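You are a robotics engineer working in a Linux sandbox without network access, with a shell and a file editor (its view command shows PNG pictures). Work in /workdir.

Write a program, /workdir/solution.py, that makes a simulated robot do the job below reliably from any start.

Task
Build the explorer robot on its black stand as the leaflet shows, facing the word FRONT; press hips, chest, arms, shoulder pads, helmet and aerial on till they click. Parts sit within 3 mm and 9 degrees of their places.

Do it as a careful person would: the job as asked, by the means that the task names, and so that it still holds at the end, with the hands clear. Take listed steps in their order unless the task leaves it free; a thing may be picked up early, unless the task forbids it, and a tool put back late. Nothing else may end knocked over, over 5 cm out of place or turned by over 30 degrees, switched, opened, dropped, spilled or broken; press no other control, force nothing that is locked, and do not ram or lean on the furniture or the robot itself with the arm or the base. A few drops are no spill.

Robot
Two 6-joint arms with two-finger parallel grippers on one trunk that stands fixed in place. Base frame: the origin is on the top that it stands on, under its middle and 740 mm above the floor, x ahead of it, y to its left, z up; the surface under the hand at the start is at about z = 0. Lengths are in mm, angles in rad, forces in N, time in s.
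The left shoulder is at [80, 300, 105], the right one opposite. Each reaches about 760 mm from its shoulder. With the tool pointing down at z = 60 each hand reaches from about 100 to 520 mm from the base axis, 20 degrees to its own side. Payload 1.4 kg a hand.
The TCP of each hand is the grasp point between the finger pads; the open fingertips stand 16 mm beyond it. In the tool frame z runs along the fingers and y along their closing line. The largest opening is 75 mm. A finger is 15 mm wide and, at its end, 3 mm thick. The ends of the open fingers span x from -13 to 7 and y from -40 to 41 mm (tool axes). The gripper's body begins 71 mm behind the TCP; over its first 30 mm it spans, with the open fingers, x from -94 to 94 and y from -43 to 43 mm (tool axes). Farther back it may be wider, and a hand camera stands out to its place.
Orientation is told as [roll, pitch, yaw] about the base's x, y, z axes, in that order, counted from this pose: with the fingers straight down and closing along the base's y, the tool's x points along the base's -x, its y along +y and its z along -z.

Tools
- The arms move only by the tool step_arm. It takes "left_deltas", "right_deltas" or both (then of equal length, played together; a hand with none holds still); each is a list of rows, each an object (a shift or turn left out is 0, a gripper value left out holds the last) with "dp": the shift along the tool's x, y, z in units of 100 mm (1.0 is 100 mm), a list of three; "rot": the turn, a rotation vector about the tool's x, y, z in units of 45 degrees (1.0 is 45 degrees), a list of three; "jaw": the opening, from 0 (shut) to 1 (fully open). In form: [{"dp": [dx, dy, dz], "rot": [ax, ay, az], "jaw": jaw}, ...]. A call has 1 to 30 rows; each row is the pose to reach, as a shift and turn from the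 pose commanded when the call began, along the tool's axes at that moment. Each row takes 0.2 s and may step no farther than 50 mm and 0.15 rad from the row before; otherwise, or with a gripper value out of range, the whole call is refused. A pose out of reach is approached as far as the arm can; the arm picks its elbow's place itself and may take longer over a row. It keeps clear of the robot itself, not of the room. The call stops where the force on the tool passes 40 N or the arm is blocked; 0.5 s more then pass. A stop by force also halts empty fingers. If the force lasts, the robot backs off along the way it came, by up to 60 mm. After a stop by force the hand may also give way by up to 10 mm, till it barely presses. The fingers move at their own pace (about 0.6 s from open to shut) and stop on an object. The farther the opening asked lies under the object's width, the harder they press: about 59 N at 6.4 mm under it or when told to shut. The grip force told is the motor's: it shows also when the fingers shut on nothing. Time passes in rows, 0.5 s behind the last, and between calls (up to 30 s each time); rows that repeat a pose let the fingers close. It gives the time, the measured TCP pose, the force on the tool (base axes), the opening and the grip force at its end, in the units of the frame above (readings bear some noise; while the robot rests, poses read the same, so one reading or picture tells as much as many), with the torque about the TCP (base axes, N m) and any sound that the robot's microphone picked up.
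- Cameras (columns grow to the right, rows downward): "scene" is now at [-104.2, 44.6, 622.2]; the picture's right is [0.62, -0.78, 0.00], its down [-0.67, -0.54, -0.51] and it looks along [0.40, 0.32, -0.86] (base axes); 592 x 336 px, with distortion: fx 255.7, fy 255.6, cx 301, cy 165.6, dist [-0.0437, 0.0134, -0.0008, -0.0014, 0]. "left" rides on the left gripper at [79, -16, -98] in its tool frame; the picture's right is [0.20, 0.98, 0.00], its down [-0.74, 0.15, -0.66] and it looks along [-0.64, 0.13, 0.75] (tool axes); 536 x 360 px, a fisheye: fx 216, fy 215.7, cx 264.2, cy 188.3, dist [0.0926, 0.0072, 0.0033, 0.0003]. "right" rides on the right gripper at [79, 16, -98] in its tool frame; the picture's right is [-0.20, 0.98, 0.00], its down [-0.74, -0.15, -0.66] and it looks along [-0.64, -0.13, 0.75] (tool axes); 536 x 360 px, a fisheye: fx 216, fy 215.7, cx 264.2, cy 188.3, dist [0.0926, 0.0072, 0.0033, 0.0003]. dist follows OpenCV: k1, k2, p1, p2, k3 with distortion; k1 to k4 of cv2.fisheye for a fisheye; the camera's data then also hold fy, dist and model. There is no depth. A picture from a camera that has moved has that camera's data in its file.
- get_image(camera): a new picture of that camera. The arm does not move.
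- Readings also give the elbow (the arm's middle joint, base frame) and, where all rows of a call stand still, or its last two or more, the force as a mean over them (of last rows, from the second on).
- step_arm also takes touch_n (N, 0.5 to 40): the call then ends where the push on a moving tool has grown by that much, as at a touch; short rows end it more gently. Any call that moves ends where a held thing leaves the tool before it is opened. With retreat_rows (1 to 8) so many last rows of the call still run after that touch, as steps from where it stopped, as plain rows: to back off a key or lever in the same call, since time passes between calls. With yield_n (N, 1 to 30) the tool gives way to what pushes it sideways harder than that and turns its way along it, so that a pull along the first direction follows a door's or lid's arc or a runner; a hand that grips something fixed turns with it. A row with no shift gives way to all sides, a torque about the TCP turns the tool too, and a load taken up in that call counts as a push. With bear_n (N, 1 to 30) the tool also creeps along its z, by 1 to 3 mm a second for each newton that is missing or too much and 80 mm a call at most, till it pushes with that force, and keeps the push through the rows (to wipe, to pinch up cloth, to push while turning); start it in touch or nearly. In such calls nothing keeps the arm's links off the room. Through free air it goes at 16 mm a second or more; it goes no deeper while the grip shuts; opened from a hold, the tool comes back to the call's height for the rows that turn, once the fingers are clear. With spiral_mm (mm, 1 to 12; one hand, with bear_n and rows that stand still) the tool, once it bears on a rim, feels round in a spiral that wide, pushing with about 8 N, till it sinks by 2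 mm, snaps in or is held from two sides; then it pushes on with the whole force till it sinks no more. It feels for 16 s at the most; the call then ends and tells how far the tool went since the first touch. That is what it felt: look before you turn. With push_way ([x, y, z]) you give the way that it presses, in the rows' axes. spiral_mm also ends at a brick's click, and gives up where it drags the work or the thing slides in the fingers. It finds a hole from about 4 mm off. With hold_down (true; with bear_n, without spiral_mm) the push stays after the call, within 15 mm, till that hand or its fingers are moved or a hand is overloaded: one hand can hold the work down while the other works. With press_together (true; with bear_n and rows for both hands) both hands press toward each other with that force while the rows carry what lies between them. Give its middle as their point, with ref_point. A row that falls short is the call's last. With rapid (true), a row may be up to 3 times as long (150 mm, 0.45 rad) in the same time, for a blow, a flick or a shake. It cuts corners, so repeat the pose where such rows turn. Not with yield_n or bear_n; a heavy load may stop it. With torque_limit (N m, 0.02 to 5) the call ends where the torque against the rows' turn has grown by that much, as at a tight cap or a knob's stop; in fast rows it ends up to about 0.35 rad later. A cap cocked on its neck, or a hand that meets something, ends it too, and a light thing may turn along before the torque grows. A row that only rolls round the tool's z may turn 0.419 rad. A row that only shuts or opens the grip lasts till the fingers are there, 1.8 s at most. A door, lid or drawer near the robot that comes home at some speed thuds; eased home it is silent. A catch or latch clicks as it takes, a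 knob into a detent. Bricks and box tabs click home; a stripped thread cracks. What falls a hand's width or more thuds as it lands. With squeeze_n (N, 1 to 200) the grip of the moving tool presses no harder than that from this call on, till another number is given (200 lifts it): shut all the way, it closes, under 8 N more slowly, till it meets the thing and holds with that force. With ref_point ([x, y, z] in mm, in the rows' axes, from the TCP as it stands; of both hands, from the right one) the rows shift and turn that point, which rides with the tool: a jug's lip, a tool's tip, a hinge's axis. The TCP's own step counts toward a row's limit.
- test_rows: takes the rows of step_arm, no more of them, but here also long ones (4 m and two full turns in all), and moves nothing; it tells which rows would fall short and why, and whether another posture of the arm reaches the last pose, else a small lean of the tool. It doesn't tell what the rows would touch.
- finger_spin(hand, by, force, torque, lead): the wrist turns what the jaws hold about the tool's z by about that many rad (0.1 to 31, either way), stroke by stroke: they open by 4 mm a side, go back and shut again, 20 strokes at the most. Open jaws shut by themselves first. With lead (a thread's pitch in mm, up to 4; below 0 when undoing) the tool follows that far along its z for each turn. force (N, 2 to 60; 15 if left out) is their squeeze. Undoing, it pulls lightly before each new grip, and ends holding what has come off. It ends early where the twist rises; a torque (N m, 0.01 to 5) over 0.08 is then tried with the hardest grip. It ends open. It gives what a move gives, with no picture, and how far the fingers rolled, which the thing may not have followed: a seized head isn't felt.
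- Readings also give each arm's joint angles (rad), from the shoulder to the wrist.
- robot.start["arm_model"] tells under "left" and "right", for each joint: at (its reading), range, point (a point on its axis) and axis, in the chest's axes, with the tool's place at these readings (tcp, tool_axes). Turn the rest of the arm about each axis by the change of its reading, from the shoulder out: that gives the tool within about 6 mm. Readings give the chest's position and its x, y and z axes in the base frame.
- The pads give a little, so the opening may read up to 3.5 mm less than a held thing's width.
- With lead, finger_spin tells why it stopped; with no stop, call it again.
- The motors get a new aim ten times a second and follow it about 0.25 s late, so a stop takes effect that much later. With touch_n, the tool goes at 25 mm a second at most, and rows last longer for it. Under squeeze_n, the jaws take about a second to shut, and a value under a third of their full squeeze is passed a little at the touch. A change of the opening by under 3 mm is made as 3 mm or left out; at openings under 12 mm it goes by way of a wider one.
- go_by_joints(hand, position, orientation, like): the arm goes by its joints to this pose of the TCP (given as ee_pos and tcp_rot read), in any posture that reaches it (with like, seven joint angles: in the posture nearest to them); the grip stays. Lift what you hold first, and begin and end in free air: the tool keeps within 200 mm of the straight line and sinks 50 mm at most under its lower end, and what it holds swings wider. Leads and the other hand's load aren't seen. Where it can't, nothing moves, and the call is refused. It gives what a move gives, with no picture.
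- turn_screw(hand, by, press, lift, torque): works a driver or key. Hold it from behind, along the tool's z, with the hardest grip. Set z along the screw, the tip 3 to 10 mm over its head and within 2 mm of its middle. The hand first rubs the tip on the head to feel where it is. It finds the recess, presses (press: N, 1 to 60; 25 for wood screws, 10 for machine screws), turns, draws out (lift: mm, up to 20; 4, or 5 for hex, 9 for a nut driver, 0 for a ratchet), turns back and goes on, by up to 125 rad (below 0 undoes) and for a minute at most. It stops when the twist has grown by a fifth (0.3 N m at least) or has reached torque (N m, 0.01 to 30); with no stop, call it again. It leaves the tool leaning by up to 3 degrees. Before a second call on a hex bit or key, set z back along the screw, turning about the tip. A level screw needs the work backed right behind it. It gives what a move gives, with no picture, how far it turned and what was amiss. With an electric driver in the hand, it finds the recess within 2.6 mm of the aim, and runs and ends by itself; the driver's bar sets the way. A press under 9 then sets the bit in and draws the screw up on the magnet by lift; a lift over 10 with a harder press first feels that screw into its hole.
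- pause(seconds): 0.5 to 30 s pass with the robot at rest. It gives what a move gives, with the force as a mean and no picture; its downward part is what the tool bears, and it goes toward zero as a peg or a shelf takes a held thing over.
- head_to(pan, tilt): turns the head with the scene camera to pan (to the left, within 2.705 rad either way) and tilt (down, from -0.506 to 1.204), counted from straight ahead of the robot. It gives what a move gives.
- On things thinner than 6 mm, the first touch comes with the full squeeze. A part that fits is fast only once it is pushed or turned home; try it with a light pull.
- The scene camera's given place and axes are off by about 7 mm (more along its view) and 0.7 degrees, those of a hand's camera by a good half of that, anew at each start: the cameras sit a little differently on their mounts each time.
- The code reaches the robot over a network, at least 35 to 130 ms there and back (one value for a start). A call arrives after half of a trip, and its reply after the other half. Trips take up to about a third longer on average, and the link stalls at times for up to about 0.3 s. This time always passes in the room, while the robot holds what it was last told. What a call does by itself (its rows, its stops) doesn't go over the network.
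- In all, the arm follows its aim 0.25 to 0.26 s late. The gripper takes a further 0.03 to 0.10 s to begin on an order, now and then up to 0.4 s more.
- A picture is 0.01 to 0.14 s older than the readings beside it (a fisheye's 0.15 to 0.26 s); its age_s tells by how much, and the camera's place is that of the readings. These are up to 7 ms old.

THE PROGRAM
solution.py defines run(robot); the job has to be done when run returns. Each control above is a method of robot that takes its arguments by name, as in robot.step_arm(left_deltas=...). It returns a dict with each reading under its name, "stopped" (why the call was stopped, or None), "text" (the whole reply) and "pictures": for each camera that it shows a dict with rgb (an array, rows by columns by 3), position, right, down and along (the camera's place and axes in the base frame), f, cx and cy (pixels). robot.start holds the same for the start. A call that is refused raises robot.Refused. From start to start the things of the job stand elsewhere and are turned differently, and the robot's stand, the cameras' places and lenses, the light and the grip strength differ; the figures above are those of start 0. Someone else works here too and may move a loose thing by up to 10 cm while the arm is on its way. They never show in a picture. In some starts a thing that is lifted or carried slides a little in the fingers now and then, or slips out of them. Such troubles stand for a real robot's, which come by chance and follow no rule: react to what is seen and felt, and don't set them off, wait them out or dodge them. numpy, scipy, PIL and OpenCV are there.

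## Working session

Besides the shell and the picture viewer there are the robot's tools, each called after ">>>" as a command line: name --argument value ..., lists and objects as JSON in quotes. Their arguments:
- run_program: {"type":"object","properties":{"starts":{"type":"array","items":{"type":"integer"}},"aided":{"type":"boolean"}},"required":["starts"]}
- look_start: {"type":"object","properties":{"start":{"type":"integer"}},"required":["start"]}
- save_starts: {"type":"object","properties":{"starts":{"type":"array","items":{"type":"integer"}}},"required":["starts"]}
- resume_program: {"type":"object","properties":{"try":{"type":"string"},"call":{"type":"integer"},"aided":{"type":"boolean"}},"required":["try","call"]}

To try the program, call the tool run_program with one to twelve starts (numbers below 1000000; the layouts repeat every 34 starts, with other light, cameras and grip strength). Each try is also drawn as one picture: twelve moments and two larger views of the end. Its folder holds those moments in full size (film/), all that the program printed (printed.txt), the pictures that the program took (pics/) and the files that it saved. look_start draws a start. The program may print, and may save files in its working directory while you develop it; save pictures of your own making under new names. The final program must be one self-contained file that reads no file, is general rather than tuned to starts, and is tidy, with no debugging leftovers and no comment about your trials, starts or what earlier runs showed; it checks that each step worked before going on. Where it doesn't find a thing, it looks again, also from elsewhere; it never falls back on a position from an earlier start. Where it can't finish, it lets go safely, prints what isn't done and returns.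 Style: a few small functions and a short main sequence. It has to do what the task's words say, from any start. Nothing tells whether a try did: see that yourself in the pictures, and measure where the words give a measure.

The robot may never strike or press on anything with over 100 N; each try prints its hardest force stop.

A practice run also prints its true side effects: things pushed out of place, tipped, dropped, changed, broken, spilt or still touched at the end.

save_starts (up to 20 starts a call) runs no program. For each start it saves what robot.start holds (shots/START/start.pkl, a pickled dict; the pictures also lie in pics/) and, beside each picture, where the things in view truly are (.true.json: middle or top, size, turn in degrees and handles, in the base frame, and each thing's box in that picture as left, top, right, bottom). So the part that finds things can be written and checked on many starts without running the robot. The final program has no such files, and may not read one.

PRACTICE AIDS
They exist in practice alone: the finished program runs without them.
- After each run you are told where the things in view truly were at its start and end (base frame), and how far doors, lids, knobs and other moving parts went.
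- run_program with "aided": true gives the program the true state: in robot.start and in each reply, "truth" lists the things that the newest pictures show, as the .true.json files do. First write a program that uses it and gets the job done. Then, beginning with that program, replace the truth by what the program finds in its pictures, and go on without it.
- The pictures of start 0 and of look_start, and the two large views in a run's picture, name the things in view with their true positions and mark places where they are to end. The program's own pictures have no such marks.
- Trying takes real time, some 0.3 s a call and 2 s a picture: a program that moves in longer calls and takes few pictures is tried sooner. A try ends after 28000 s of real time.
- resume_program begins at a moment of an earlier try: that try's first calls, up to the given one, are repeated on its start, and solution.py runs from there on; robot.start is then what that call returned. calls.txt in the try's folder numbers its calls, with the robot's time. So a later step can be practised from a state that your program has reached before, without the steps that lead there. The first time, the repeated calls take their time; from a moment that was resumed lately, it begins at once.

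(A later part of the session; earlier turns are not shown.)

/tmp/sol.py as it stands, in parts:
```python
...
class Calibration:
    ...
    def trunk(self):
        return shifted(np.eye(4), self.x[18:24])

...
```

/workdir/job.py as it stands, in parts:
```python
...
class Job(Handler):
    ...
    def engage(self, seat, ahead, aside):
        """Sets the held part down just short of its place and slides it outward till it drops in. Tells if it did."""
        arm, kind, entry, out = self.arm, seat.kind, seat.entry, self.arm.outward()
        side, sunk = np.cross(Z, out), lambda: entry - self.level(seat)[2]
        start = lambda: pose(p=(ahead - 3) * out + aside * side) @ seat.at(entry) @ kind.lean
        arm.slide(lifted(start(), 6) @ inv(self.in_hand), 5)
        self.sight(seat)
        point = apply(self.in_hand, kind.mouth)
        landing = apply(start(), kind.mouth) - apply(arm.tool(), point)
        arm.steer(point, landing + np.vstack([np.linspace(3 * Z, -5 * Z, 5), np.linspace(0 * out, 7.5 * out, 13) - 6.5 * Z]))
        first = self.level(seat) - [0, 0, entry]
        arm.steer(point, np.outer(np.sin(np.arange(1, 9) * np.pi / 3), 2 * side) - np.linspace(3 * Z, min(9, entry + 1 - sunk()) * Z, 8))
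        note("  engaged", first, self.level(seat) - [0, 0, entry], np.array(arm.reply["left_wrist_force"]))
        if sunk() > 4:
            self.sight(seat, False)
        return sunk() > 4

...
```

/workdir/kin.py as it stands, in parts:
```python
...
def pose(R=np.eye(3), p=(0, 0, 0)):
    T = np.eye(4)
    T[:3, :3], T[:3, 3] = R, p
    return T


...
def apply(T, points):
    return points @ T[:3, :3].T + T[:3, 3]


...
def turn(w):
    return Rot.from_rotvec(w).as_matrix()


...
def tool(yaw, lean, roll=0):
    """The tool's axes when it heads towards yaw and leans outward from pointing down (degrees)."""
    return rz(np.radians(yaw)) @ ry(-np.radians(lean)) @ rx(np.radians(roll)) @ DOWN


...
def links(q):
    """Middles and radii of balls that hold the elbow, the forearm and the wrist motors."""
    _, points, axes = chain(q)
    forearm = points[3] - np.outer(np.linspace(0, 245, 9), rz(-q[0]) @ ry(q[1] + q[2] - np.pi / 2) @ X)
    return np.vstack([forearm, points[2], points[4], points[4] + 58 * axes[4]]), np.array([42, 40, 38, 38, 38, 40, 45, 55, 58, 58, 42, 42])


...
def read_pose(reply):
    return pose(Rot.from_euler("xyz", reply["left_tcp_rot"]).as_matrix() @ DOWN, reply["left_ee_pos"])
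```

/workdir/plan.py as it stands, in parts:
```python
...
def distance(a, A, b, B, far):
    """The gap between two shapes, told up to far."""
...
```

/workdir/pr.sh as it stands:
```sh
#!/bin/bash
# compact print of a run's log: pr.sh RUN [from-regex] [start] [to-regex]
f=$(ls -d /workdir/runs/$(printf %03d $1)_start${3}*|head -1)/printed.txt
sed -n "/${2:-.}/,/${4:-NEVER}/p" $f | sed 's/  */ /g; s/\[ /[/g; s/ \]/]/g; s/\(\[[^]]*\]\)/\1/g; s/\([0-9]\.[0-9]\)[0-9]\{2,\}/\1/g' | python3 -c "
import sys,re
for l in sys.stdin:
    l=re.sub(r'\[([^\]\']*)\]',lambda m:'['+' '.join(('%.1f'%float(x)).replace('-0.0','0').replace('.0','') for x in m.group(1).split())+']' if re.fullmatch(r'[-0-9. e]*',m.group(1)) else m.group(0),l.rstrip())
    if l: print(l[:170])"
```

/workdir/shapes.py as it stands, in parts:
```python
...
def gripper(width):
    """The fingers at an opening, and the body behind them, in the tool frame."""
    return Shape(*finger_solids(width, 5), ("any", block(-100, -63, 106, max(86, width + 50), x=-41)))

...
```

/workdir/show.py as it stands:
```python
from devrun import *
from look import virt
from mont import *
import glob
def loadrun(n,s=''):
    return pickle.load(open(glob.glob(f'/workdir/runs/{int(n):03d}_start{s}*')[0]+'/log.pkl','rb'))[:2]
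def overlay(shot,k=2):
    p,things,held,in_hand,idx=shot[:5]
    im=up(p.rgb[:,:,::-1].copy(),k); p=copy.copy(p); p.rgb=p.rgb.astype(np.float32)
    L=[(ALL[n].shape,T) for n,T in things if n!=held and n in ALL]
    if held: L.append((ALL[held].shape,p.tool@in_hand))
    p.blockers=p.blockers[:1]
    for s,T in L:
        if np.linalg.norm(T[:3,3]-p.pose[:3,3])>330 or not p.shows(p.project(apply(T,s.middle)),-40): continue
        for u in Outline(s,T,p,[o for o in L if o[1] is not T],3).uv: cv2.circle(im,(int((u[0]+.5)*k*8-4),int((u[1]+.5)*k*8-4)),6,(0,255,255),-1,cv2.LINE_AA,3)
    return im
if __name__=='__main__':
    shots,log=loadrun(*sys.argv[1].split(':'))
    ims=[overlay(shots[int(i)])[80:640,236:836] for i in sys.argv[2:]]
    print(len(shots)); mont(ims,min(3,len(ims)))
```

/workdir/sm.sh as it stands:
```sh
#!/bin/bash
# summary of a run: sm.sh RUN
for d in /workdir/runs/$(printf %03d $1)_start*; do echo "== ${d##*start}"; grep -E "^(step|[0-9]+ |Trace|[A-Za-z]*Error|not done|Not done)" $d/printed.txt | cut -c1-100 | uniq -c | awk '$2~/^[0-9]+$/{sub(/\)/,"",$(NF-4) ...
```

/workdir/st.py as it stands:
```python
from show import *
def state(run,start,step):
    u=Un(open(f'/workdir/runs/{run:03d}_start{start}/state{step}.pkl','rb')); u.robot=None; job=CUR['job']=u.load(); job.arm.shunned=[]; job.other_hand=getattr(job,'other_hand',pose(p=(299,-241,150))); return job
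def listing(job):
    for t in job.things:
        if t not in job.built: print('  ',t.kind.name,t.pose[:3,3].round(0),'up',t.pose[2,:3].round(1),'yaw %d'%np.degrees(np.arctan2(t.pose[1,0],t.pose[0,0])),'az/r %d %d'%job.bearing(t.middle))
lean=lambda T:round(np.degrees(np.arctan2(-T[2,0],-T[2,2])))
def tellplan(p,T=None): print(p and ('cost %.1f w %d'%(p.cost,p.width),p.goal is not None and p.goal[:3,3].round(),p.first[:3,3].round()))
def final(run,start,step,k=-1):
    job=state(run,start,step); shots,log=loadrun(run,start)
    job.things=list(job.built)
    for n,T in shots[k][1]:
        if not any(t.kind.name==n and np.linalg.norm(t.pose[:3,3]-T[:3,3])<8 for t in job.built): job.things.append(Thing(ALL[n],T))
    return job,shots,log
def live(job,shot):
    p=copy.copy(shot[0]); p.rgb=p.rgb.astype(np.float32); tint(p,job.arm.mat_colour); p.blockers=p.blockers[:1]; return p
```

>>> run_program --starts '[9,12,13,14]' --aided true

```text
start 9: the program ran to its end; ended at 483 s after 212 calls; force stops 0; side effects: none; picture: runs/052_start9/film.png
truly, at the start (base frame, mm): purple boot middle [328.0, 375.0, 8.0], turned -150.0 degrees; white shin middle [533.0, 204.0, 22.0], turned -144.0 degrees; grey thigh middle [478.0, 352.0, 18.0], turned -120.0 degrees; purple boot middle [313.0, 193.0, 8.0], turned -114.0 degrees; white shin middle [281.0, 286.0, 22.0], turned -155.0 degrees; grey thigh middle [380.0, 89.0, 18.0], turned -129.0 degrees; black waist middle [529.0, 475.0, 8.0], turned -165.0 degrees; blue air tank middle [290.0, 91.0, 23.0], turned -111.0 degrees; blue air tank middle [298.0, 47.0, 23.0], turned -165.0 degrees; grey backpack middle [259.0, 132.0, 11.0], turned -162.0 degrees; flag middle [236.0, -78.0, 47.0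], turned -135.0 degrees; yellow lantern middle [202.0, -21.0, 33.0], turned -135.0 degrees; white hip block middle [376.0, 460.0, 25.0], turned -171.0 degrees; purple chest middle [645.0, 343.0, 29.0], turned -149.0 degrees; white arm middle [448.0, 500.0, 38.0], turned -133.0 degrees; white arm middle [122.0, 101.0, 38.0], turned -157.0 degrees
truly, at the end (base frame, mm): purple boot middle [411.0, 238.0, 24.0], turned -135.0 degrees; white shin middle [415.0, 234.0, 54.0], turned -135.0 degrees; grey thigh middle [416.0, 233.0, 94.0], turned -135.0 degrees; purple boot middle [441.0, 268.0, 24.0], turned -135.0 degrees; white shin middle [445.0, 264.0, 54.0], turned -135.0 degrees; grey thigh middle [446.0, 262.0, 94.0], turned -132.0 degrees; black waist middle [529.0, 475.0, 8.0], turned -165.0 degrees; blue air tank middle [290.0, 91.0, 23.0], turned -111.0 degrees; blue air tank middle [298.0, 47.0, 23.0], turned -165.0 degrees; grey backpack middle [259.0, 132.0, 11.0], turned -162.0 degrees; flag middle [236.0, -78.0, 47.0], turned -135.0 degrees; yellow lantern middle [202.0, -21.0, 33.0], turned -135.0 degrees; purple chest middle [338.0, 353.0, 29.0], turned -161.0 degrees; white arm middle [122.0, 101.0, 38.0], turned -157.0 degrees; orange shoulder pad middle [157.0, 253.0, 8.0], turned -134.0 degrees; orange shoulder pad middle [218.0, 206.0, 8.0], turned -126.0 degrees
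~~~~~~^^^^^^^^^^^^^^^^^^^^^^^^^^^^^
  File "/workdir/scene.py", line 130, in spots
    known, filled = len(self.known), self.unexplained()
                                     ~~~~~~~~~~~~~~~~^^
  File "/workdir/scene.py", line 122, in unexplained
    filled = np.min([np.where(shown, 1 - view.explained[at], 1) for view, shown, at in sights], 0)
    return _wrapreduction(a, np.minimum, 'min', axis, None, out,
                          keepdims=keepdims, initial=initial, where=where)
    return ufunc.reduce(obj, axis, dtype, out, **passkwargs)
           ~~~~~~~~~~~~^^^^^^^^^^^^^^^^^^^^^^^^^^^^^^^^^^^^^
ValueError: zero-size array to reduction operation minimum which has no identity

start 12: the program ran to its end; ended at 356 s after 178 calls; force stops 0; side effects: none; picture: runs/052_start12/film.png
truly, at the start (base frame, mm): purple boot middle [295.0, 413.0, 8.0], turned -121.0 degrees; white shin middle [506.0, 337.0, 22.0], turned -103.0 degrees; grey thigh middle [571.0, 258.0, 18.0], turned -163.0 degrees; purple boot middle [280.0, 203.0, 8.0], turned -103.0 degrees; white shin middle [311.0, 270.0, 22.0], turned -121.0 degrees; grey thigh middle [331.0, 118.0, 18.0], turned -148.0 degrees; black waist middle [464.0, 412.0, 8.0], turned -168.0 degrees; blue air tank middle [351.0, 59.0, 23.0], turned -161.0 degrees; blue air tank middle [271.0, 17.0, 23.0], turned -115.0 degrees; grey backpack middle [249.0, 123.0, 11.0], turned -126.0 degrees; flag middle [236.0, -78.0, 47.0], turned -135.0 degrees; yellow lantern middle [202.0, -21.0, 33.0], turned -135.0 degrees; white hip block middle [410.0, 530.0, 25.0], turned -121.0 degrees; purple chest middle [680.0, 358.0, 29.0], turned -144.0 degrees; white arm middle [607.0, 548.0, 38.0],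 turned -112.0 degrees; white arm middle [147.0, 100.0, 38.0], turned -124.0 degrees
truly, at the end (base frame, mm): purple boot middle [411.0, 238.0, 24.0], turned -134.0 degrees; white shin middle [445.0, 264.0, 54.0], turned -135.0 degrees; grey thigh middle [416.0, 233.0, 94.0], turned 135.0 degrees; purple boot middle [441.0, 268.0, 24.0], turned -136.0 degrees; white shin middle [415.0, 234.0, 54.0], turned -134.0 degrees; grey thigh middle [446.0, 262.0, 94.0], turned -137.0 degrees; black waist middle [464.0, 412.0, 8.0], turned -168.0 degrees; blue air tank middle [351.0, 59.0, 23.0], turned -161.0 degrees; blue air tank middle [271.0, 17.0, 23.0], turned -115.0 degrees; grey backpack middle [249.0, 123.0, 11.0], turned -126.0 degrees; flag middle [236.0, -78.0, 47.0], turned -135.0 degrees; yellow lantern middle [202.0, -21.0, 33.0], turned -135.0 degrees; white hip block middle [410.0, 530.0, 25.0], turned -121.0 degrees; purple chest middle [680.0, 358.0, 29.0], turned -144.0 degrees; white arm middle [607.0, 548.0, 38.0], turned -112.0 degrees; white arm middle [147.0, 100.0, 38.0], turned -124.0 degrees
~~~~~~^^^^^^^^^^^^^^^^^^^^^^^^^^^^^
  File "/workdir/scene.py", line 130, in spots
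    known, filled = len(self.known), self.unexplained()
                                     ~~~~~~~~~~~~~~~~^^
  File "/workdir/scene.py", line 122, in unexplained
    filled = np.min([np.where(shown, 1 - view.explained[at], 1) for view, shown, at in sights], 0)
    return _wrapreduction(a, np.minimum, 'min', axis, None, out,
                          keepdims=keepdims, initial=initial, where=where)
    return ufunc.reduce(obj, axis, dtype, out, **passkwargs)
           ~~~~~~~~~~~~^^^^^^^^^^^^^^^^^^^^^^^^^^^^^^^^^^^^^
ValueError: zero-size array to reduction operation minimum which has no identity

start 13: the program ran to its end; ended at 2058 s after 937 calls; force stops 0; side effects: none; picture: runs/052_start13/film.png
truly, at the start (base frame, mm): purple boot middle [409.0, 368.0, 8.0], turned -118.0 degrees; white shin middle [512.0, 349.0, 22.0], turned -150.0 degrees; grey thigh middle [594.0, 291.0, 18.0], turned -127.0 degrees; purple boot middle [353.0, 316.0, 8.0], turned -144.0 degrees; white shin middle [349.0, 180.0, 22.0], turned -128.0 degrees; grey thigh middle [403.0, 126.0, 18.0], turned -144.0 degrees; black waist middle [552.0, 417.0, 8.0], turned -133.0 degrees; blue air tank middle [317.0, 67.0, 23.0], turned -123.0 degrees; blue air tank middle [245.0, 144.0, 23.0], turned -120.0 degrees; grey backpack middle [297.0, 123.0, 11.0], turned -105.0 degrees; flag middle [236.0, -78.0, 47.0], turned -135.0 degrees; yellow lantern middle [202.0, -21.0, 33.0], turned -135.0 degrees; white hip block middle [449.0, 513.0, 25.0], turned -149.0 degrees; purple chest middle [653.0, 379.0, 29.0], turned -124.0 degrees; white arm middle [609.0, 497.0, 38.0], turned -138.0 degrees; white arm middle [101.0, 110.0, 38.0], turned -158.0 degrees
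truly, at the end (base frame, mm): purple boot middle [441.0, 268.0, 24.0], turned -136.0 degrees; white shin middle [415.0, 234.0, 54.0], turned -135.0 degrees; grey thigh middle [416.0, 233.0, 94.0], turned -135.0 degrees; purple boot middle [411.0, 238.0, 24.0], turned -135.0 degrees; white shin middle [445.0, 263.0, 54.0], turned -138.0 degrees; grey thigh middle [446.0, 262.0, 94.0], turned -135.0 degrees; black waist middle [431.0, 248.0, 140.0], turned -136.0 degrees; blue air tank middle [441.0, 212.0, 190.0], turned -116.0 degrees; blue air tank middle [466.0, 237.0, 190.0], turned -128.0 degrees; grey backpack middle [454.0, 225.0, 172.0], turned -137.0 degrees; flag middle [236.0, -78.0, 47.0], turned -135.0 degrees; yellow lantern middle [202.0, -21.0, 33.0], turned -135.0 degrees; white hip block middle [430.0, 249.0, 137.0], turned -135.0 degrees; purple chest middle [439.0, 239.0, 178.0], turned -136.0 degrees; white arm middle [452.0, 298.0, 154.0], turned -136.0 degrees; white arm middle [381.0, 229.0, 154.0], turned -137.0 degrees
1.5
  S 0.23 82.5 [-0.01  0.05 -0.  ] at [-0.66 -0.62 -5.6 ] rot [-3.26 -1.06  0.12]
  down [-0.44 -0.35  2.41] [ 1.2 -0.9  2.1] rot [-0.1   0.36  0.22]
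  press 24 [ 2.4 -0.1 20.1] 8 0
  mounted 0.35 [ 0.07 -0.06  0.87 -0.   -0.01  1.48]
18 flag (call 677) wall 1082 cpu 199
step 19: the flag cannot be brought to its place
found 23 missing [] []
step 19: the flag cannot be brought to its place
found 23 missing [] []
step 19: the flag cannot be brought to its place
found 23 missing [] []
step 19: the flag cannot be brought to its place
found 23 missing [] []
step 19: the flag cannot be brought to its place
found 23 missing [] []
step 19: the flag cannot be brought to its place
found 23 missing [] []
step 19: the flag cannot be brought to its place
found 23 missing [] []
step 19: the flag cannot be brought to its place
found 23 missing [] []
step 19: the flag cannot be brought to its place
found 23 missing [] []
step 19: the flag cannot be brought to its place
not mounted: flag, lantern

start 14: the program ran to its end; ended at 2138 s after 1062 calls; force stops 0; side effects: none; picture: runs/052_start14/film.png
truly, at the start (base frame, mm): purple boot middle [353.0, 357.0, 8.0], turned -134.0 degrees; white shin middle [409.0, 382.0, 22.0], turned -139.0 degrees; grey thigh middle [552.0, 200.0, 18.0], turned -171.0 degrees; purple boot middle [309.0, 134.0, 8.0], turned -140.0 degrees; white shin middle [302.0, 287.0, 22.0], turned -166.0 degrees; grey thigh middle [433.0, 69.0, 18.0], turned -105.0 degrees; black waist middle [538.0, 421.0, 8.0], turned -178.0 degrees; blue air tank middle [339.0, 73.0, 23.0], turned -173.0 degrees; blue air tank middle [387.0, 18.0, 23.0], turned -115.0 degrees; grey backpack middle [245.0, 108.0, 11.0], turned -148.0 degrees; flag middle [236.0, -78.0, 47.0], turned -135.0 degrees; yellow lantern middle [202.0, -21.0, 33.0], turned -135.0 degrees; white hip block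 middle [368.0, 488.0, 25.0], turned -142.0 degrees; purple chest middle [656.0, 365.0, 29.0], turned -108.0 degrees; white arm middle [481.0, 533.0, 38.0], turned -133.0 degrees; white arm middle [122.0, 105.0, 38.0], turned -152.0 degrees
truly, at the end (base frame, mm): purple boot middle [412.0, 235.0, 24.0], turned -132.0 degrees; white shin middle [445.0, 262.0, 54.0], turned -132.0 degrees; grey thigh middle [446.0, 260.0, 94.0], turned -132.0 degrees; purple boot middle [440.0, 266.0, 24.0], turned -133.0 degrees; white shin middle [417.0, 231.0, 54.0], turned -132.0 degrees; grey thigh middle [418.0, 229.0, 94.0], turned 138.0 degrees; black waist middle [432.0, 245.0, 140.0], turned -132.0 degrees; blue air tank middle [443.0, 211.0, 190.0], turned -172.0 degrees; blue air tank middle [468.0, 237.0, 190.0], turned -111.0 degrees; grey backpack middle [455.0, 224.0, 172.0], turned -133.0 degrees; flag middle [236.0, -78.0, 47.0], turned -135.0 degrees; yellow lantern middle [202.0, -21.0, 33.0], turned -135.0 degrees; white hip block middle [430.0, 247.0, 137.0], turned -133.0 degrees; purple chest middle [441.0, 237.0, 178.0], turned -132.0 degrees; white arm middle [449.0, 296.0, 154.0], turned -132.0 degrees; white arm middle [461.0, 124.0, 18.0], turned 112.0 degrees
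 0.31 101.6
  S 0.39 101.3 [0.05 0.07 0.01] at [-0.11  0.55 -6.5 ] rot [-1.49 -1.85  0.11]
  down [1.05 0.53 1.45] [2.3 0.5 1.6] rot [ 0.6   0.14 -0.2 ]
  press 45 [-0.9  0.4 32.1] 8 1
  mounted 0.39 [ 0.02  0.05 -0.19 -0.01 -0.   -0.84]
18 flag (call 800) wall 1266 cpu 173
step 19: the flag cannot be brought to its place
found 23 missing [] []
step 19: the flag cannot be brought to its place
found 23 missing [] []
step 19: the flag cannot be brought to its place
found 23 missing [] []
step 19: the flag cannot be brought to its place
found 23 missing [] []
step 19: the flag cannot be brought to its place
found 23 missing [] []
step 19: the flag cannot be brought to its place
found 23 missing [] []
step 19: the flag cannot be brought to its place
found 23 missing [] []
step 19: the flag cannot be brought to its place
found 23 missing [] []
step 19: the flag cannot be brought to its place
found 23 missing [] []
step 19: the flag cannot be brought to its place
not mounted: flag, lantern
```

```bash
cd /workdir; ./sm.sh 52; ./pr.sh 52 "^6 " 9 | grep -v "^ *File\|^ *[~^]" | head -30; tail -32 runs/052_start12/printed.txt | grep -A1 File | grep -v "^--" | head -24
```

```text
== 12
0:26 1:45 2:63 3:81 4:100 5:117 6:134 
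    step 7: stopped in row 10 (left hand): the held thing left the tool; the commanded pose is now the m

    Traceback (most recent call last):

    ValueError: zero-size array to reduction operation minimum which has no identity

== 13
0:26 1:44 2:62 3:80 4:98 5:115 
    step 6: stopped in row 5 (left hand): the held thing left the tool; the commanded pose is now the me
6:167 7:190 8:208 9:239 10:345 11:391 
    step 12: stopped in row 12 (left hand): the held thing left the tool; the commanded pose is now the
12:451 
    step 13: a pose was out of reach x2
13:575 14:593 15:612 16:631 17:653 18:677 
    step 19: the flag cannot be brought to its place x10

== 14
0:26 1:44 2:62 3:80 4:98 
    step 5: stopped in row 11 (left hand): the held thing left the tool; the commanded pose is now the m
5:151 6:183 7:221 8:238 9:263 
    step 10: stopped in row 2 (left hand): the arm was blocked (hand on something outside); the commande
10:386 
    step 11: the left arm does not find its place
11:514 12:539 13:687 14:706 15:724 16:742 17:771 18:800 
    step 19: the flag cannot be brought to its place x10

== 9
0:26 
    step 1: the boot or a part near it is not where it was
1:75 2:93 3:111 4:129 5:146 6:163 
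    Traceback (most recent call last):

    ValueError: zero-size array to reduction operation minimum which has no identity

6 hips (call 163) wall 297 cpu 79
 plan 0.7 w 38 lean 32.0
 other rest 0.15 0.15 [0 0 1]
 seen chest 0.15 [-0.5 -0.2 0 0 0 0.3]
 gripped -0.9 share 0.25 in hand [0.9 0 2.1 -1.5 0.4 -1.7]
 H 0.28 307.8
 seen chest 0.22 [-0.8 -1.4 0 0 0 0.7]
found 23 missing [] [('helmet', 778.0, 469.0, [0.0, -0.0, 1.0])]
 crept [-0.8 -0.6 0.6]
 pinch helmet 16.0 tilt -0.59 tip z 27.09 26.6 22.6 by 126.0 miss [0.7 0.1 4.7]
 carried 5.8 18.2 [120.8 47.1 8.7]
 gone? helmet 878.28
found 23 missing [] [('helmet', 790.0, 454.0, [-0.0, 0.0, 1.0])]
found 23 missing [] [('helmet', 787.0, 451.0, [-0.0, -0.0, 1.0])]
 crept [0.1 -1 -1.2]
 pinch helmet 17.49 tilt -0.59 tip z 23.34 30.5 11.0 by 126.0 miss [1.1 -0.4 0.3]
 carried 0.0 8.9 [0.1 0.5 0.3]
 gone? helmet 1678.35
 gone? helmet 2324.34
found 23 missing [] [('helmet', 805.0, 458.0, [-0.0, -0.0, 1.0])]
Traceback (most recent call last):
  File "/workdir/job.py", line 208, in look_ahead
    if not (far and self.fetch(far[0])):
  File "/workdir/job.py", line 196, in fetch
    self.drag(thing)
  File "/workdir/job.py", line 137, in drag
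    arm, thing = self.arm, self.inspect(thing)
  File "/workdir/job.py", line 129, in inspect
    self.take_stock(self.look_at(thing.middle), True, [thing])
  File "/workdir/bench.py", line 131, in take_stock
    self.things += scene.find([kind for kind in self.missing() if kind not in (LEAFLET, FLAG, LANTERN)], fallen=fallen)
  File "/workdir/scene.py", line 157, in find
    for place in self.spots(size, tries if kinds else 0):
  File "/workdir/scene.py", line 130, in spots
    known, filled = len(self.known), self.unexplained()
  File "/workdir/scene.py", line 122, in unexplained
    filled = np.min([np.where(shown, 1 - view.explained[at], 1) for view, shown, at in sights], 0)
```

```bash
cd /workdir && ./pr.sh 52 "^9 " 14 "^18 " | grep -v "^ H " | cut -c1-130
```

```text
9 right arm (call 263) wall 443 cpu 81
found 23 missing [] [('aerial', 796.0, 353.0, [-0.0, -0.0, 1.0])]
 crept [3.4 -0.7 10.3]
 pinch aerial 5.73 tilt -0.71 tip z 19.86 5.8 0.0 by 126.0 miss [5.4 0.5 14.5]
 STRAYS [0 0 0 0 0 0]
found 23 missing [] [('aerial', 788.0, 345.0, [-0.0, -0.0, 1.0])]
found 23 missing [] [('aerial', 789.0, 346.0, [-0.0, -0.0, 1.0])]
 crept [1.2 -0.8 1.6]
 pinch aerial 2.73 tilt 0.64 tip z 17.52 3.7 3.8 by 126.0 miss [1.7 0 1.6]
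 carried 3.6 14.6 [1.5 -3 -0.2]
found 23 missing [] [('aerial', 666.0, 368.0, [-0.0, 0.0, 1.0])]
 plan 6.5 w 16 lean 44.0
 seen aerial 0.22 [0.4 1.4 0 0 0 0.6]
 gripped -0.9 share 0.29 in hand [-3.2 0.2 3 -0.5 -0.1 -0.4]
 seen aerial 0.31 [2.1 1.4 0 0 0 -0.6]
 plan 4.3 w 18 lean 36.0
 seen right arm 0.22 [0.2 0.1 0 0 0 0.3]
 gripped -1.0 share 0.25 in hand [-1.3 0.7 -0.8 0.7 -0.2 0.8]
 S 0.24 322.6 [-0.5 -0.3 0.2] at [0.6 -2 14.9] rot [-0.7 2.2 -0.1]
 S 0.25 379.3 [-0.1 -0.3 0.1] at [0.6 -3 3.3] rot [-0.5 2.8 0.2]
 engaged [-1.1 -1.2 -8.1] [-2.7 -2.3 -11.2] [-2.5 -0.4 2.6]
 S 0.27 417.7 [0 0.2 0.1] at [-0.9 -0.8 -10.5] rot [-2.7 1.2 0.1]
 down [0.7 0.2 1.5] [1.4 -0.2 1] rot [-0.1 0.8 0.1]
 mounted 0.29 [0 0 -2.3 -0.2 -0.1 -1.9]
 poke 1.31 -0.77 [1.4 -2.8 9.4]
step 10: stopped in row 2 (left hand): the arm was blocked (hand on something outside); the commanded pose is now the measured one
found 23 missing [] []
 poke 5.07 -0.67 [-2.3 0.1 1.3]
 press 28 [7.3 6.1 21] 3 0
10 left arm (call 386) wall 604 cpu 107
 plan 0.8 w 35 lean 28.0
 seen left arm 0.21 [-0.2 -0.1 0 0 0 -0.2]
 gripped -1.8 share 0.33 in hand [-1 0.6 0.1 -0.3 0 -0.7]
 seen left arm 0.19 [-1.4 -0.7 0 0 0 -0.3]
 plan 7.5 w 18 lean 44.0
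 other rest 0.07 0.07 [0 0 1]
 seen left arm 0.07 [-1.7 4.4 0 0 0 5.9]
 gripped -0.8 share 0.13 in hand [-2.7 0.5 2.5 -0.3 -0.4 0]
 SLID 0.14 0.24 228.8 234.9 [-5.1 -5.4 -0.9 -4.3 4.5 0]
 S 0.29 100.8 [0 0.1 0.5] at [4.2 0.9 15.6] rot [-0.5 -10.2 -0.4]
 S 0.36 88.9 [0 0.1 0.5] at [1.4 -4.8 2.7] rot [-0.5 -4.4 0.6]
 engaged [-2.6 1 -2.4] [-4.4 1.1 -2.7] [-2.6 -1.4 3.6]
 S 0.28 86.3 [0 0 0.4] at [0.6 -3.5 3.5] rot [-0.4 -3.6 0.5]
 engaged [-2.1 1.4 -1.6] [-4.2 1.2 -2.2] [-2.9 -0.7 3.9]
 S 0.28 85.3 [0 0 -0.3] at [1.4 -3.3 3.6] rot [-0.7 -3.4 0.3]
 engaged [-1.5 2.2 -2.2] [-3.8 1.9 -2.2] [-2.3 0.2 3.5]
 S 0.3 85.7 [0 0.1 -0.5] at [2.6 -2.1 5.1] rot [-0.3 -3.4 -0.7]
 engaged [-2.7 0.9 -1.6] [-2.6 1.1 -2] [-2.9 -1.7 5.1]
 S 0.31 92.2 [0 0 -0.1] at [3.5 -5.1 3.9] rot [-0.7 -3.6 -0.2]
 engaged [0 -0.5 -2.4] [-1.9 -0.6 -2.2] [-1.7 0 3.5]
 S 0.27 110.7 [0.1 0 0.2] at [2.1 0.3 5.8] rot [-0.5 -3.5 -0.3]
 engaged [-2.2 2 -1.7] [-2.1 2.1 -2.1] [-3.6 -1.3 4.6]
 S 0.3 83.0 [0 0 0.1] at [3.3 -2.6 4.4] rot [-0.6 -3.4 -0.3]
 engaged [0.3 4 -1.9] [-1.6 3.7 -2.2] [-1.8 -0.1 2.8]
 S 0.34 86.3 [0 0 0.2] at [0.4 -3.5 5.2] rot [-0.4 -3.4 -0.3]
 engaged [-3.1 -2.4 -1.3] [-2.7 -2.2 -1.7] [-2.1 -0.2 3.5]
step 11: the left arm does not find its place
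found 23 missing [] []
 plan 10.8 w 18 lean 52.0
 seen left arm 0.26 [-0.1 -0.3 0 0 0 -0.3]
 gripped -1.0 share 0.24 in hand [1.1 -0.2 0.2 1 0 0.8]
 S 0.38 99.5 [0 0 0.1] at [0.1 -0.7 18.6] rot [-0.3 -4.5 0.1]
 S 0.27 95.3 [0.1 0 0.7] at [3.1 -3.1 2.4] rot [0 -4.2 0.2]
 engaged [-0.6 -1.5 -6.6] [-1.7 -2.5 -8.4] [-4 -0.8 3.9]
 S 0.27 86.7 [0 0 0] at [-0.9 -1.5 -8.3] rot [-3.6 -3.2 0.3]
 down [0.5 -0.8 1] [0.8 -1.5 2.7] rot [0.2 -0.1 0.2]
 mounted 0.33 [-0.1 0.1 1.6 -0.1 -0.2 0.8]
 poke 10.79 -0.67 [0.6 0.7 1.6]
 press 28 [-6.1 -4 20.9] 4 0
11 shoulder pad (call 514) wall 823 cpu 132
 plan 5.2 w 28 lean 36.0
 seen shoulder pad 0.28 [0.1 0.2 0 0 0 -0.8]
 gripped -0.9 share 0.2 in hand [-0.3 0.2 1.6 -1.9 0.3 -2.9]
 S 0.33 291.0 [0.2 -0.2 -1.8] at [1.8 0.2 20.9] rot [0.2 0.3 -0.2]
 S 0.3 286.9 [-0.1 0 0.1] at [3.2 -2.5 3.9] rot [-0.7 -0.3 -0.4]
 engaged [-0.4 0.1 -4.1] [0.2 0.7 -6.4] [-1.5 -1 2.2]
 S 0.28 288.1 [0.1 -0.3 0] at [-0.8 -0.3 -5.9] rot [-2.7 -0.8 -0.1]
 down [-1.3 -1 1.6] [2.2 0.1 1.7] rot [-0.3 0.6 0]
 press 28 [7.2 6.5 21.1] 5 0
 mounted 0.42 [-0.1 0.1 0.2 -0.1 0 -2.9]
12 shoulder pad (call 539) wall 862 cpu 135
 plan 21.4 w 20 lean -32.0
 seen shoulder pad 0.36 [-0.1 -0.1 0 0 0 -0.4]
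 gripped -0.9 share 0.38 in hand [-0.5 -0.1 1.4 -0.8 0.1 0.9]
 seen shoulder pad 0.39 [-0.6 -0.6 0 0 0 -0.2]
 plan 6.1 w 28 lean 40.0
 seen shoulder pad 0.34 [0.7 0.5 0 0 0 0.4]
 gripped -0.9 share 0.34 in hand [-3.3 0.4 0.1 -0.7 -0.4 -1.2]
 WHOLE 0.09 183.2 [0.1 -0.1 0.5]
 S 0.12 509.4 [1.9 -2 0.9] at [-0.5 -3.1 20.9] rot [-0.2 -0.6 -1]
 SLID 0.11 0.29 65.6 60.6 [-0.6 -0.8 -2.5 -1.2 1.3 0]
 S 0.32 116.8 [-0.1 0.2 0.2] at [1.4 -2.5 1.8] rot [-0.5 -2.5 0.1]
 engaged [-1.4 1.9 -0.6] [-2.3 1.6 -1] [-1.5 0.2 2.5]
 S 0.35 131.3 [-0.1 0.1 0.1] at [2.3 -4 6.9] rot [-0.3 -0.7 0.1]
 engaged [-1 -0.9 -0.5] [-2.2 -1.1 -0.4] [-2.3 -0.1 3.6]
 S 0.33 128.9 [-0.1 0.1 0.1] at [0.6 -4.1 4] rot [-0.7 -0.1 0.4]
 engaged [-0.1 0.4 -1.9] [0.5 -0.3 -7.1] [-2.2 0.2 1.3]
 S 0.32 114.5 [-0.1 0 0.9] at [1.5 0 -6.4] rot [-2.4 -1.4 0.1]
 down [1.9 0.1 1.7] [1.2 -1.7 2.3] rot [0.5 -0.5 0.1]
 press 45 [-10.7 -8.2 33.6] 6 1
 mounted 0.3 [0.1 0 -0.1 0 0 -2.3]
 plan 1.6 w 38 lean 36.0
 seen chest 0.16 [-0.9 0 0.1 0.2 0.2 0.8]
 gripped -0.8 share 0.31 in hand [-3.5 0 3.5 -0.7 -0.9 -0.6]
 press 45 [-1.8 2.4 32.9] 6 1
 plan 3.7 w 28 lean 44.0
 seen shoulder pad 0.2 [0.4 0.6 -0.1 -0.3 -0.2 1.4]
 gripped -0.9 share 0.21 in hand [-1.4 0.3 1 0.9 0.6 0.9]
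 press 45 [-12.3 -9.1 32.1] 6 1
 plan 3.7 w 28 lean 44.0
 seen shoulder pad 0.22 [0.3 -0.1 -0.1 0 0.2 1.3]
 gripped -0.9 share 0.23 in hand [-2.8 0.2 0.5 -0.7 0.6 -0.8]
 press 45 [-11.5 -8.3 34.9] 6 1
 plan 3.7 w 28 lean 44.0
 seen shoulder pad 0.21 [0.5 0.2 -0.1 0 0.1 1.2]
 gripped -0.9 share 0.24 in hand [-2.4 0.1 0.6 0.2 0.7 -0.3]
 press 45 [-13.8 -8.5 32.5] 6 1
 plan 3.7 w 28 lean 44.0
 seen shoulder pad 0.23 [0.5 -0.2 -0.1 -0.5 -0.1 0.2]
 gripped -0.9 share 0.28 in hand [-0.8 0.2 0.3 -1.3 0.6 -0.5]
 press 45 [-10.8 -7.6 31.6] 6 1
13 backpack (call 687) wall 1078 cpu 153
 plan 5.3 w 59 lean 28.0
 seen backpack 0.3 [-0.2 -0.2 0 0 0 0.2]
 gripped -0.8 share 0.33 in hand [-0.6 0 0.8 -0.1 -0.1 0.5]
 S 0.24 266.9 [-0.4 0.5 0.5] at [1.9 0.1 18.7] rot [-0.6 -0.2 0.2]
 S 0.17 297.1 [0.1 0.2 0.7] at [3.4 -2.4 2.4] rot [-0.8 -0.3 0.1]
 engaged [0.6 -0.3 -4.7] [1.6 -0.5 -11.7] [-2.1 -0.8 -0.5]
 S 0.22 334.7 [-0.1 -0.6 -0.6] at [0.7 -0.6 -11.8] rot [-2.8 -1.5 0.2]
 down [0.1 -1.1 1.3] [1.4 0.5 0.9] rot [-0.6 0 -0.3]
 mounted 0.4 [0 0.1 -0.9 0 0 0.4]
14 tank (call 706) wall 1110 cpu 156
 plan 1.8 w 16 lean 36.0
 seen tank 0.26 [-0.7 0.2 0 0 0 -8.1]
 gripped -1.3 share 0.29 in hand [2.1 0.1 0.6 4.8 -0.1 7]
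 WHOLE 0.09 61.0 [-0.1 0 0.1]
 S 0.18 670.3 [-1.7 1.6 1.3] at [0.4 2.2 21.7] rot [-0.1 0.1 -1]
 WHOLE 0.18 32.0 [0.1 -0.1 1.2]
 S 0.19 837.2 [1.1 -0.1 1] at [4.5 -2.2 3.6] rot [-0.5 -0.5 -1.7]
 engaged [0.5 0.6 -6.5] [1.4 -0.1 -15.9] [-1.7 -0.1 1.1]
 WHOLE 0.02 25.0 [0 0 0.1]
 S 0.18 1012.3 [0.6 -0.7 0.6] at [0.8 -0.8 -15.6] rot [-3.1 -2 -2]
 down [1 -1.8 0.2] [1.4 0.6 0.2] rot [0 -0.2 -0.3]
 mounted 0.09 [-0.1 -0.3 -2.2 0.2 -0.1 1.9]
15 tank (call 724) wall 1143 cpu 164
 plan 1.0 w 16 lean 32.0
 seen tank 0.21 [-0.1 -0.1 0 0 0 3.5]
 gripped -1.3 share 0.25 in hand [-0.7 -0.1 -0.1 -2.4 -0.2 -3.8]
 WHOLE 0.25 30.0 [-0.1 0 -0.1]
 S 0.21 802.6 [-0.2 0.3 0] at [0.9 1.1 21.2] rot [0 0.3 0]
 WHOLE 0.37 10.0 [0 0 0.1]
 S 0.2 922.1 [-0.1 -0.2 -0.1] at [4 -3.5 3] rot [-0.6 -0.1 -0.1]
 engaged [0.9 0.8 -7.3] [1.5 -0.4 -15.9] [-1.1 -0.6 0.3]
 WHOLE 0.34 8.0 [0 0 -0.1]
 S 0.19 1056.0 [0 -0.1 -0.1] at [1 -0.6 -15.5] rot [-3.4 -1.5 0.1]
 down [1.6 -1.4 0] [1.9 -0.4 1.7] rot [-0.3 0 0.1]
 mounted 0.37 [-0.3 -0.7 -1 0.4 -0.2 0.6]
16 helmet (call 742) wall 1175 cpu 169
 plan 2.0 w 32 lean 32.0
 seen helmet 0.27 [-0.1 -0.1 0 0 0 -0.3]
 gripped -0.7 share 0.27 in hand [-1 0.1 -0.3 -0.2 -0.1 0.1]
 S 0.24 195.0 [0.5 0 -1.9] at [0.7 -0.4 19.5] rot [-0.1 0.1 0.2]
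 S 0.25 186.3 [0.4 0.1 -0.4] at [2.8 -3.2 4] rot [-0.5 -0.1 0]
 engaged [0.2 0.4 -6.9] [0.2 0.1 -10.3] [-1.8 0.2 0.7]
 S 0.3 165.9 [-0.1 -0.2 -0.1] at [0.1 -0.4 -10.1] rot [-2.6 -1.7 -0.1]
 down [0 -1 1.6] [1.2 0.8 1.7] rot [-0.1 0.2 -0.1]
 press 45 [-1 -0.2 35.4] 7 1
 mounted 0.37 [0.1 0.1 0.1 0 0 1]
17 aerial (call 771) wall 1221 cpu 171
 plan 13.8 w 47.8 lean 36.0
 seen aerial 0.23 [0 -0.7 0 0 0 0.1]
 gripped -1.4 share 0.36 in hand [-2.6 0 2.1 -1.2 -0.6 -1.6]
 S 0.4 119.1 [0 0.3 -0.6] at [-2.4 -1.8 16.3] rot [-0.7 -0.1 0.7]
 S 0.38 104.3 [0 0.1 -0.1] at [0.5 -4.2 3] rot [-0.7 -0.3 0.4]
 engaged [-0.6 0.2 -6.5] [-1.1 -0.3 -6.7] [-0.5 0.8 0.6]
 S 0.39 101.3 [0.1 0.1 0] at [-0.1 0.6 -6.5] rot [-1.5 -1.9 0.1]
 down [1.1 0.5 1.4] [2.3 0.5 1.6] rot [0.6 0.1 -0.2]
 press 45 [-0.9 0.4 32.1] 8 1
 mounted 0.39 [0 0.1 -0.2 0 0 -0.8]
18 flag (call 800) wall 1266 cpu 173
```

```bash
cd /workdir && cat > t80.py <<'E'
from st import *
run,start=map(int,sys.argv[1].split(':')); shots,log=loadrun(run,start); a,b=map(int,sys.argv[2:4]); last={}
for k,(n,kw,r) in enumerate(log):
    if a<=k<b:
        if r.get('heard'): print(k,'HEARD',r['heard'],np.round(r.get('left_wrist_force',0),1))
        if r.get('stopped'): print(k,'STOP',r['stopped'][:80])
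        now={}
        for t in r.get('truth',[]):
            if any(w in t['name'] for w in sys.argv[4:]): now.setdefault(t['name'],[]).append((*np.round(t['centre']).astype(int).tolist(),round(t['yaw'])))
        for name,v in now.items():
            new=[x for x in v if not any(np.abs(np.subtract(x,y)).max()<1.5 for y in last.get(name,[]))]
            if new: print(k,name,new); last[name]=(last.get(name,[])+new)[-(2 if name in('white arm','orange shoulder pad','blue air tank') else 1):]
E
python3 t80.py 52:14 330 1062 "white arm" hip chest stand pad | head -90
```

```text
330 white hip block [(430, 249, 137, -135)]
330 purple chest [(440, 239, 178, -135)]
330 white arm [(452, 296, 155, -135), (122, 105, 38, -152)]
343 STOP stopped in row 2 (left hand): the arm was blocked (hand on something outside); t
356 orange shoulder pad [(253, 255, 8, -136)]
366 orange shoulder pad [(120, 208, 8, -153)]
379 white arm [(452, 298, 155, -135)]
382 HEARD snap [ 7.3  6.1 21. ]
392 white arm [(120, 105, 61, -153)]
393 white arm [(321, 135, 330, -131)]
394 white arm [(455, 578, 270, -94)]
395 white arm [(433, 563, 52, -100)]
396 white arm [(451, 298, 154, -135)]
397 white arm [(433, 562, 38, -100)]
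404 white arm [(436, 559, 38, -93)]
406 white arm [(437, 560, 61, -93)]
407 white arm [(370, 204, 237, -137)]
408 white arm [(374, 219, 196, -134)]
409 white arm [(451, 298, 154, -135)]
410 white arm [(373, 227, 182, -133)]
412 white arm [(380, 225, 177, -133)]
413 white arm [(451, 298, 154, -135)]
414 white arm [(381, 226, 185, -134)]
415 white arm [(375, 226, 182, -134)]
416 white arm [(451, 298, 154, -135)]
417 white arm [(380, 225, 177, -134)]
419 white arm [(381, 226, 186, -134)]
420 white arm [(451, 298, 154, -135), (375, 226, 182, -134)]
422 white arm [(380, 223, 177, -134)]
423 white arm [(451, 298, 154, -135), (382, 225, 177, -134)]
424 white arm [(381, 225, 186, -134)]
425 white arm [(451, 298, 154, -135), (375, 225, 183, -135)]
427 white arm [(380, 228, 177, -135)]
428 white arm [(451, 298, 154, -135)]
429 white arm [(379, 228, 185, -135)]
430 white arm [(372, 226, 182, -135)]
431 white arm [(451, 298, 154, -135)]
432 white arm [(378, 226, 177, -135)]
433 white arm [(379, 228, 177, -135)]
434 white arm [(451, 298, 154, -135), (379, 228, 185, -135)]
435 white arm [(377, 223, 184, -135)]
436 white arm [(451, 298, 154, -135)]
437 white arm [(381, 227, 177, -135)]
439 white arm [(381, 226, 186, -135)]
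440 white arm [(451, 298, 154, -135), (374, 224, 183, -135)]
442 white arm [(381, 224, 177, -135)]
443 white arm [(451, 298, 154, -135)]
444 white arm [(382, 225, 185, -135)]
445 white arm [(376, 227, 183, -135)]
446 white arm [(451, 298, 154, -135)]
447 white arm [(378, 230, 178, -135)]
449 white arm [(377, 230, 187, -135)]
450 white arm [(451, 298, 154, -135), (377, 229, 208, -135)]
451 white arm [(466, 423, 286, -153)]
452 white arm [(451, 298, 154, -135), (453, 443, 47, -159)]
453 white arm [(461, 444, 39, -159)]
454 white arm [(451, 298, 154, -135), (465, 446, 38, -159)]
490 white arm [(463, 445, 60, -159)]
491 white arm [(451, 298, 154, -135), (295, 282, 255, -151)]
492 white arm [(379, 226, 197, -134)]
493 white arm [(451, 298, 154, -135)]
494 white arm [(376, 225, 180, -134)]
496 white arm [(379, 227, 172, -134)]
497 white arm [(451, 298, 154, -135)]
499 white arm [(381, 227, 155, -134)]
510 HEARD snap [-6.1 -4.  20.9]
525 orange shoulder pad [(455, 274, 214, -139)]
526 orange shoulder pad [(459, 275, 206, -138)]
527 orange shoulder pad [(459, 275, 204, -138)]
533 HEARD snap [ 7.2  6.5 21.1]
541 orange shoulder pad [(459, 275, 200, -138), (120, 208, 8, -153)]
543 orange shoulder pad [(119, 208, 8, -155)]
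544 orange shoulder pad [(459, 275, 200, -138)]
545 orange shoulder pad [(120, 207, 33, -154)]
546 orange shoulder pad [(282, 241, 92, -160)]
547 orange shoulder pad [(459, 275, 200, -138), (273, 285, 26, -159)]
553 HEARD pop, thud [-0.5 -0.8  0.6]
553 white hip block [(430, 246, 137, -133)]
553 purple chest [(440, 237, 178, -132)]
553 white arm [(449, 296, 154, -132), (461, 124, 18, 112)]
555 orange shoulder pad [(458, 274, 200, -135)]
581 HEARD snap [-6.4 -4.2 19.2]
708 orange shoulder pad [(406, 216, 200, -136)]
760 HEARD snap [ 0.   0.8 17.9]
789 HEARD snap [-0.9  1.3 18.7]
```

```bash
cd /workdir && cat > t81.py <<'E'
"""clearance of commanded rows: t81.py RUN:start step a b"""
from st import *
run,start=map(int,sys.argv[1].split(':')); shots,log=loadrun(run,start); job=state(run,start,int(sys.argv[2])); arm=job.arm; arm.fix=np.eye(4); a,b=map(int,sys.argv[3:5]); C=None
for k,(n,kw,r) in enumerate(log):
    if n=='go_by_joints': C=pose(Rot.from_euler('xyz',kw['orientation']).as_matrix()@DOWN,kw['position'])
    elif n=='step_arm' and C is not None:
        P=[C@pose(turn(np.array(x.get('rot',(0,0,0)))*np.pi/4),np.array(x.get('dp',(0,0,0)))*100) for x in kw['left_deltas']]; C=P[-1]
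        if a<=k<b:
            s=[s for s in shots if s[4]<=k][-1]; w=round(r['left_width'])
            for i,T in enumerate(P):
                q=ik(T); U=arm.tool(q); balls,radii=links(q); balls=apply(arm.cal.trunk(),balls); res=[]
                for name,V in s[1]:
                    sh=ALL[name].shape
                    res+=[(distance(gripper(w),U,sh,V,40),'grip',name),(distance(WRIST,U,sh,V,40),'wrist',name),((sh.gap(V,balls)-radii).min(),'link%d'%(sh.gap(V,balls)-radii).argmin(),name)]
                d=min(res)
                if d[0]<float(sys.argv[5]): print('   ',i,q.round(2),U[:3,3].round(),'%.1f'%d[0],*d[1:])
            print(k,len(P),'rows; end',np.delete(r['left_joint angles'],2).round(2),'err',(ik(read_pose(r))-ik(C)).round(2),'w',w,'t',r['t'],r.get('heard') or '',(r['stopped'] or '')[:60])
E
python3 t81.py 52:14 12 547 555 35
```

```text
    0 [ 0.58  0.11  1.96  1.25  1.92 -0.6 ] [282. 244.  89.] 17.4 grip left arm
    1 [ 0.56  0.15  1.97  1.24  1.93 -0.61] [282. 251.  78.] 14.1 grip left arm
    2 [ 0.54  0.2   1.99  1.23  1.93 -0.62] [281. 258.  66.] 11.1 grip left arm
    3 [ 0.52  0.25  2.01  1.22  1.94 -0.63] [279. 266.  55.] 10.0 grip left arm
    4 [ 0.51  0.29  2.02  1.21  1.95 -0.64] [276. 273.  45.] 7.4 grip left arm
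    5 [ 0.49  0.34  2.04  1.2   1.95 -0.65] [273. 281.  34.] 6.6 link11 left arm
    6 [ 0.49  0.34  2.04  1.2   1.95 -0.65] [273. 281.  34.] 6.6 link11 left arm
    7 [ 0.49  0.34  2.04  1.2   1.95 -0.65] [273. 281.  34.] 6.6 link11 left arm
547 8 rows; end [ 0.49  0.32  2.03  1.21  1.94 -0.64] err [ 0.01 -0.02 -0.    0.01 -0.01  0.01] w 19 t 1140.1  
    0 [ 0.49  0.34  2.04  1.18  1.95 -0.65] [272. 280.  31.] 7.7 link11 left arm
    1 [ 0.49  0.35  2.05  1.17  1.95 -0.64] [272. 280.  27.] 7.6 link11 left arm
    2 [ 0.49  0.36  2.06  1.16  1.95 -0.64] [272. 281.  23.] 7.5 link11 left arm
    3 [ 0.49  0.37  2.06  1.14  1.95 -0.63] [272. 281.  19.] 7.4 link11 left arm
    4 [ 0.49  0.38  2.07  1.13  1.96 -0.63] [271. 281.  15.] 7.2 link11 left arm
    5 [ 0.49  0.38  2.07  1.13  1.96 -0.63] [271. 281.  15.] 7.2 link11 left arm
    6 [ 0.49  0.38  2.07  1.13  1.96 -0.63] [271. 281.  15.] 7.2 link11 left arm
549 7 rows; end [ 0.49  0.36  2.06  1.14  1.94 -0.64] err [ 0.   -0.02 -0.    0.01 -0.02 -0.01] w 19 t 1142.3  
    0 [ 0.49  0.38  2.07  1.13  1.96 -0.63] [271. 281.  15.] 7.2 link11 left arm
    1 [ 0.49  0.38  2.07  1.13  1.96 -0.63] [271. 281.  15.] 7.2 link11 left arm
550 2 rows; end [ 0.49  0.37  2.06  1.14  1.94 -0.64] err [ 0.01 -0.02 -0.    0.01 -0.01 -0.01] w 46 t 1143.5  
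    0 [ 0.5   0.36  2.03  1.18  1.93 -0.62] [273. 272.  28.] 8.0 grip left arm
    1 [ 0.51  0.35  2.01  1.21  1.92 -0.61] [274. 268.  35.] 3.7 grip left arm
    2 [ 0.52  0.35  1.98  1.24  1.92 -0.61] [275. 265.  40.] 3.1 grip left arm
    3 [ 0.53  0.35  1.96  1.26  1.92 -0.6 ] [276. 262.  46.] 3.0 grip left arm
    4 [ 0.53  0.35  1.93  1.29  1.91 -0.59] [278. 259.  52.] 3.3 grip left arm
    5 [ 0.54  0.35  1.91  1.32  1.91 -0.59] [279. 255.  58.] 3.4 grip left arm
    6 [ 0.54  0.35  1.91  1.32  1.91 -0.59] [279. 255.  58.] 3.4 grip left arm
    7 [ 0.54  0.35  1.91  1.32  1.91 -0.59] [279. 255.  58.] 3.4 grip left arm
551 8 rows; end [ 0.54  0.36  1.92  1.31  1.92 -0.6 ] err [-0.    0.02  0.01 -0.01  0.01 -0.01] w 46 t 1145.7  
    0 [ 0.55  0.32  1.88  1.29  1.9  -0.53] [287. 243.  61.] -1.0 grip left arm
    1 [ 0.57  0.28  1.86  1.28  1.88 -0.48] [290. 232.  69.] 2.0 grip left arm
    2 [ 0.58  0.25  1.84  1.27  1.87 -0.42] [293. 222.  78.] 5.7 grip left arm
    3 [ 0.59  0.21  1.82  1.27  1.86 -0.37] [295. 211.  87.] 13.8 grip left arm
    4 [ 0.6   0.17  1.8   1.26  1.84 -0.31] [297. 201.  97.] 18.8 grip left arm
    5 [ 0.62  0.14  1.77  1.25  1.83 -0.26] [298. 191. 108.] 22.5 grip left arm
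    6 [ 0.63  0.1   1.75  1.25  1.81 -0.2 ] [299. 180. 119.] 26.6 grip left arm
    7 [ 0.64  0.07  1.73  1.24  1.8  -0.15] [299. 170. 131.] 30.8 grip left arm
553 30 rows; end [ 0.58 -0.52  2.19  0.92  1.9   0.49] err [ 0.    0.01 -0.02  0.02 -0.02 -0.02] w 54 t 1153.7 pop, thud 
    8 [ 0.47 -0.73  2.6   0.72  2.06  0.64] [251. 259.  65.] 33.8 grip shoulder pad
    9 [ 0.46 -0.75  2.64  0.7   2.07  0.66] [248. 265.  57.] 28.3 grip shoulder pad
    10 [ 0.45 -0.78  2.68  0.68  2.09  0.67] [245. 271.  48.] 22.2 grip shoulder pad
    11 [ 0.45 -0.78  2.68  0.68  2.09  0.67] [245. 271.  48.] 22.2 grip shoulder pad
    12 [ 0.45 -0.78  2.68  0.68  2.09  0.67] [245. 271.  48.] 22.2 grip shoulder pad
554 13 rows; end [ 0.46 -0.78  2.67  0.7   2.08  0.67] err [ 0.02  0.   -0.01  0.02 -0.01 -0.  ] w 54 t 1156.9  
```

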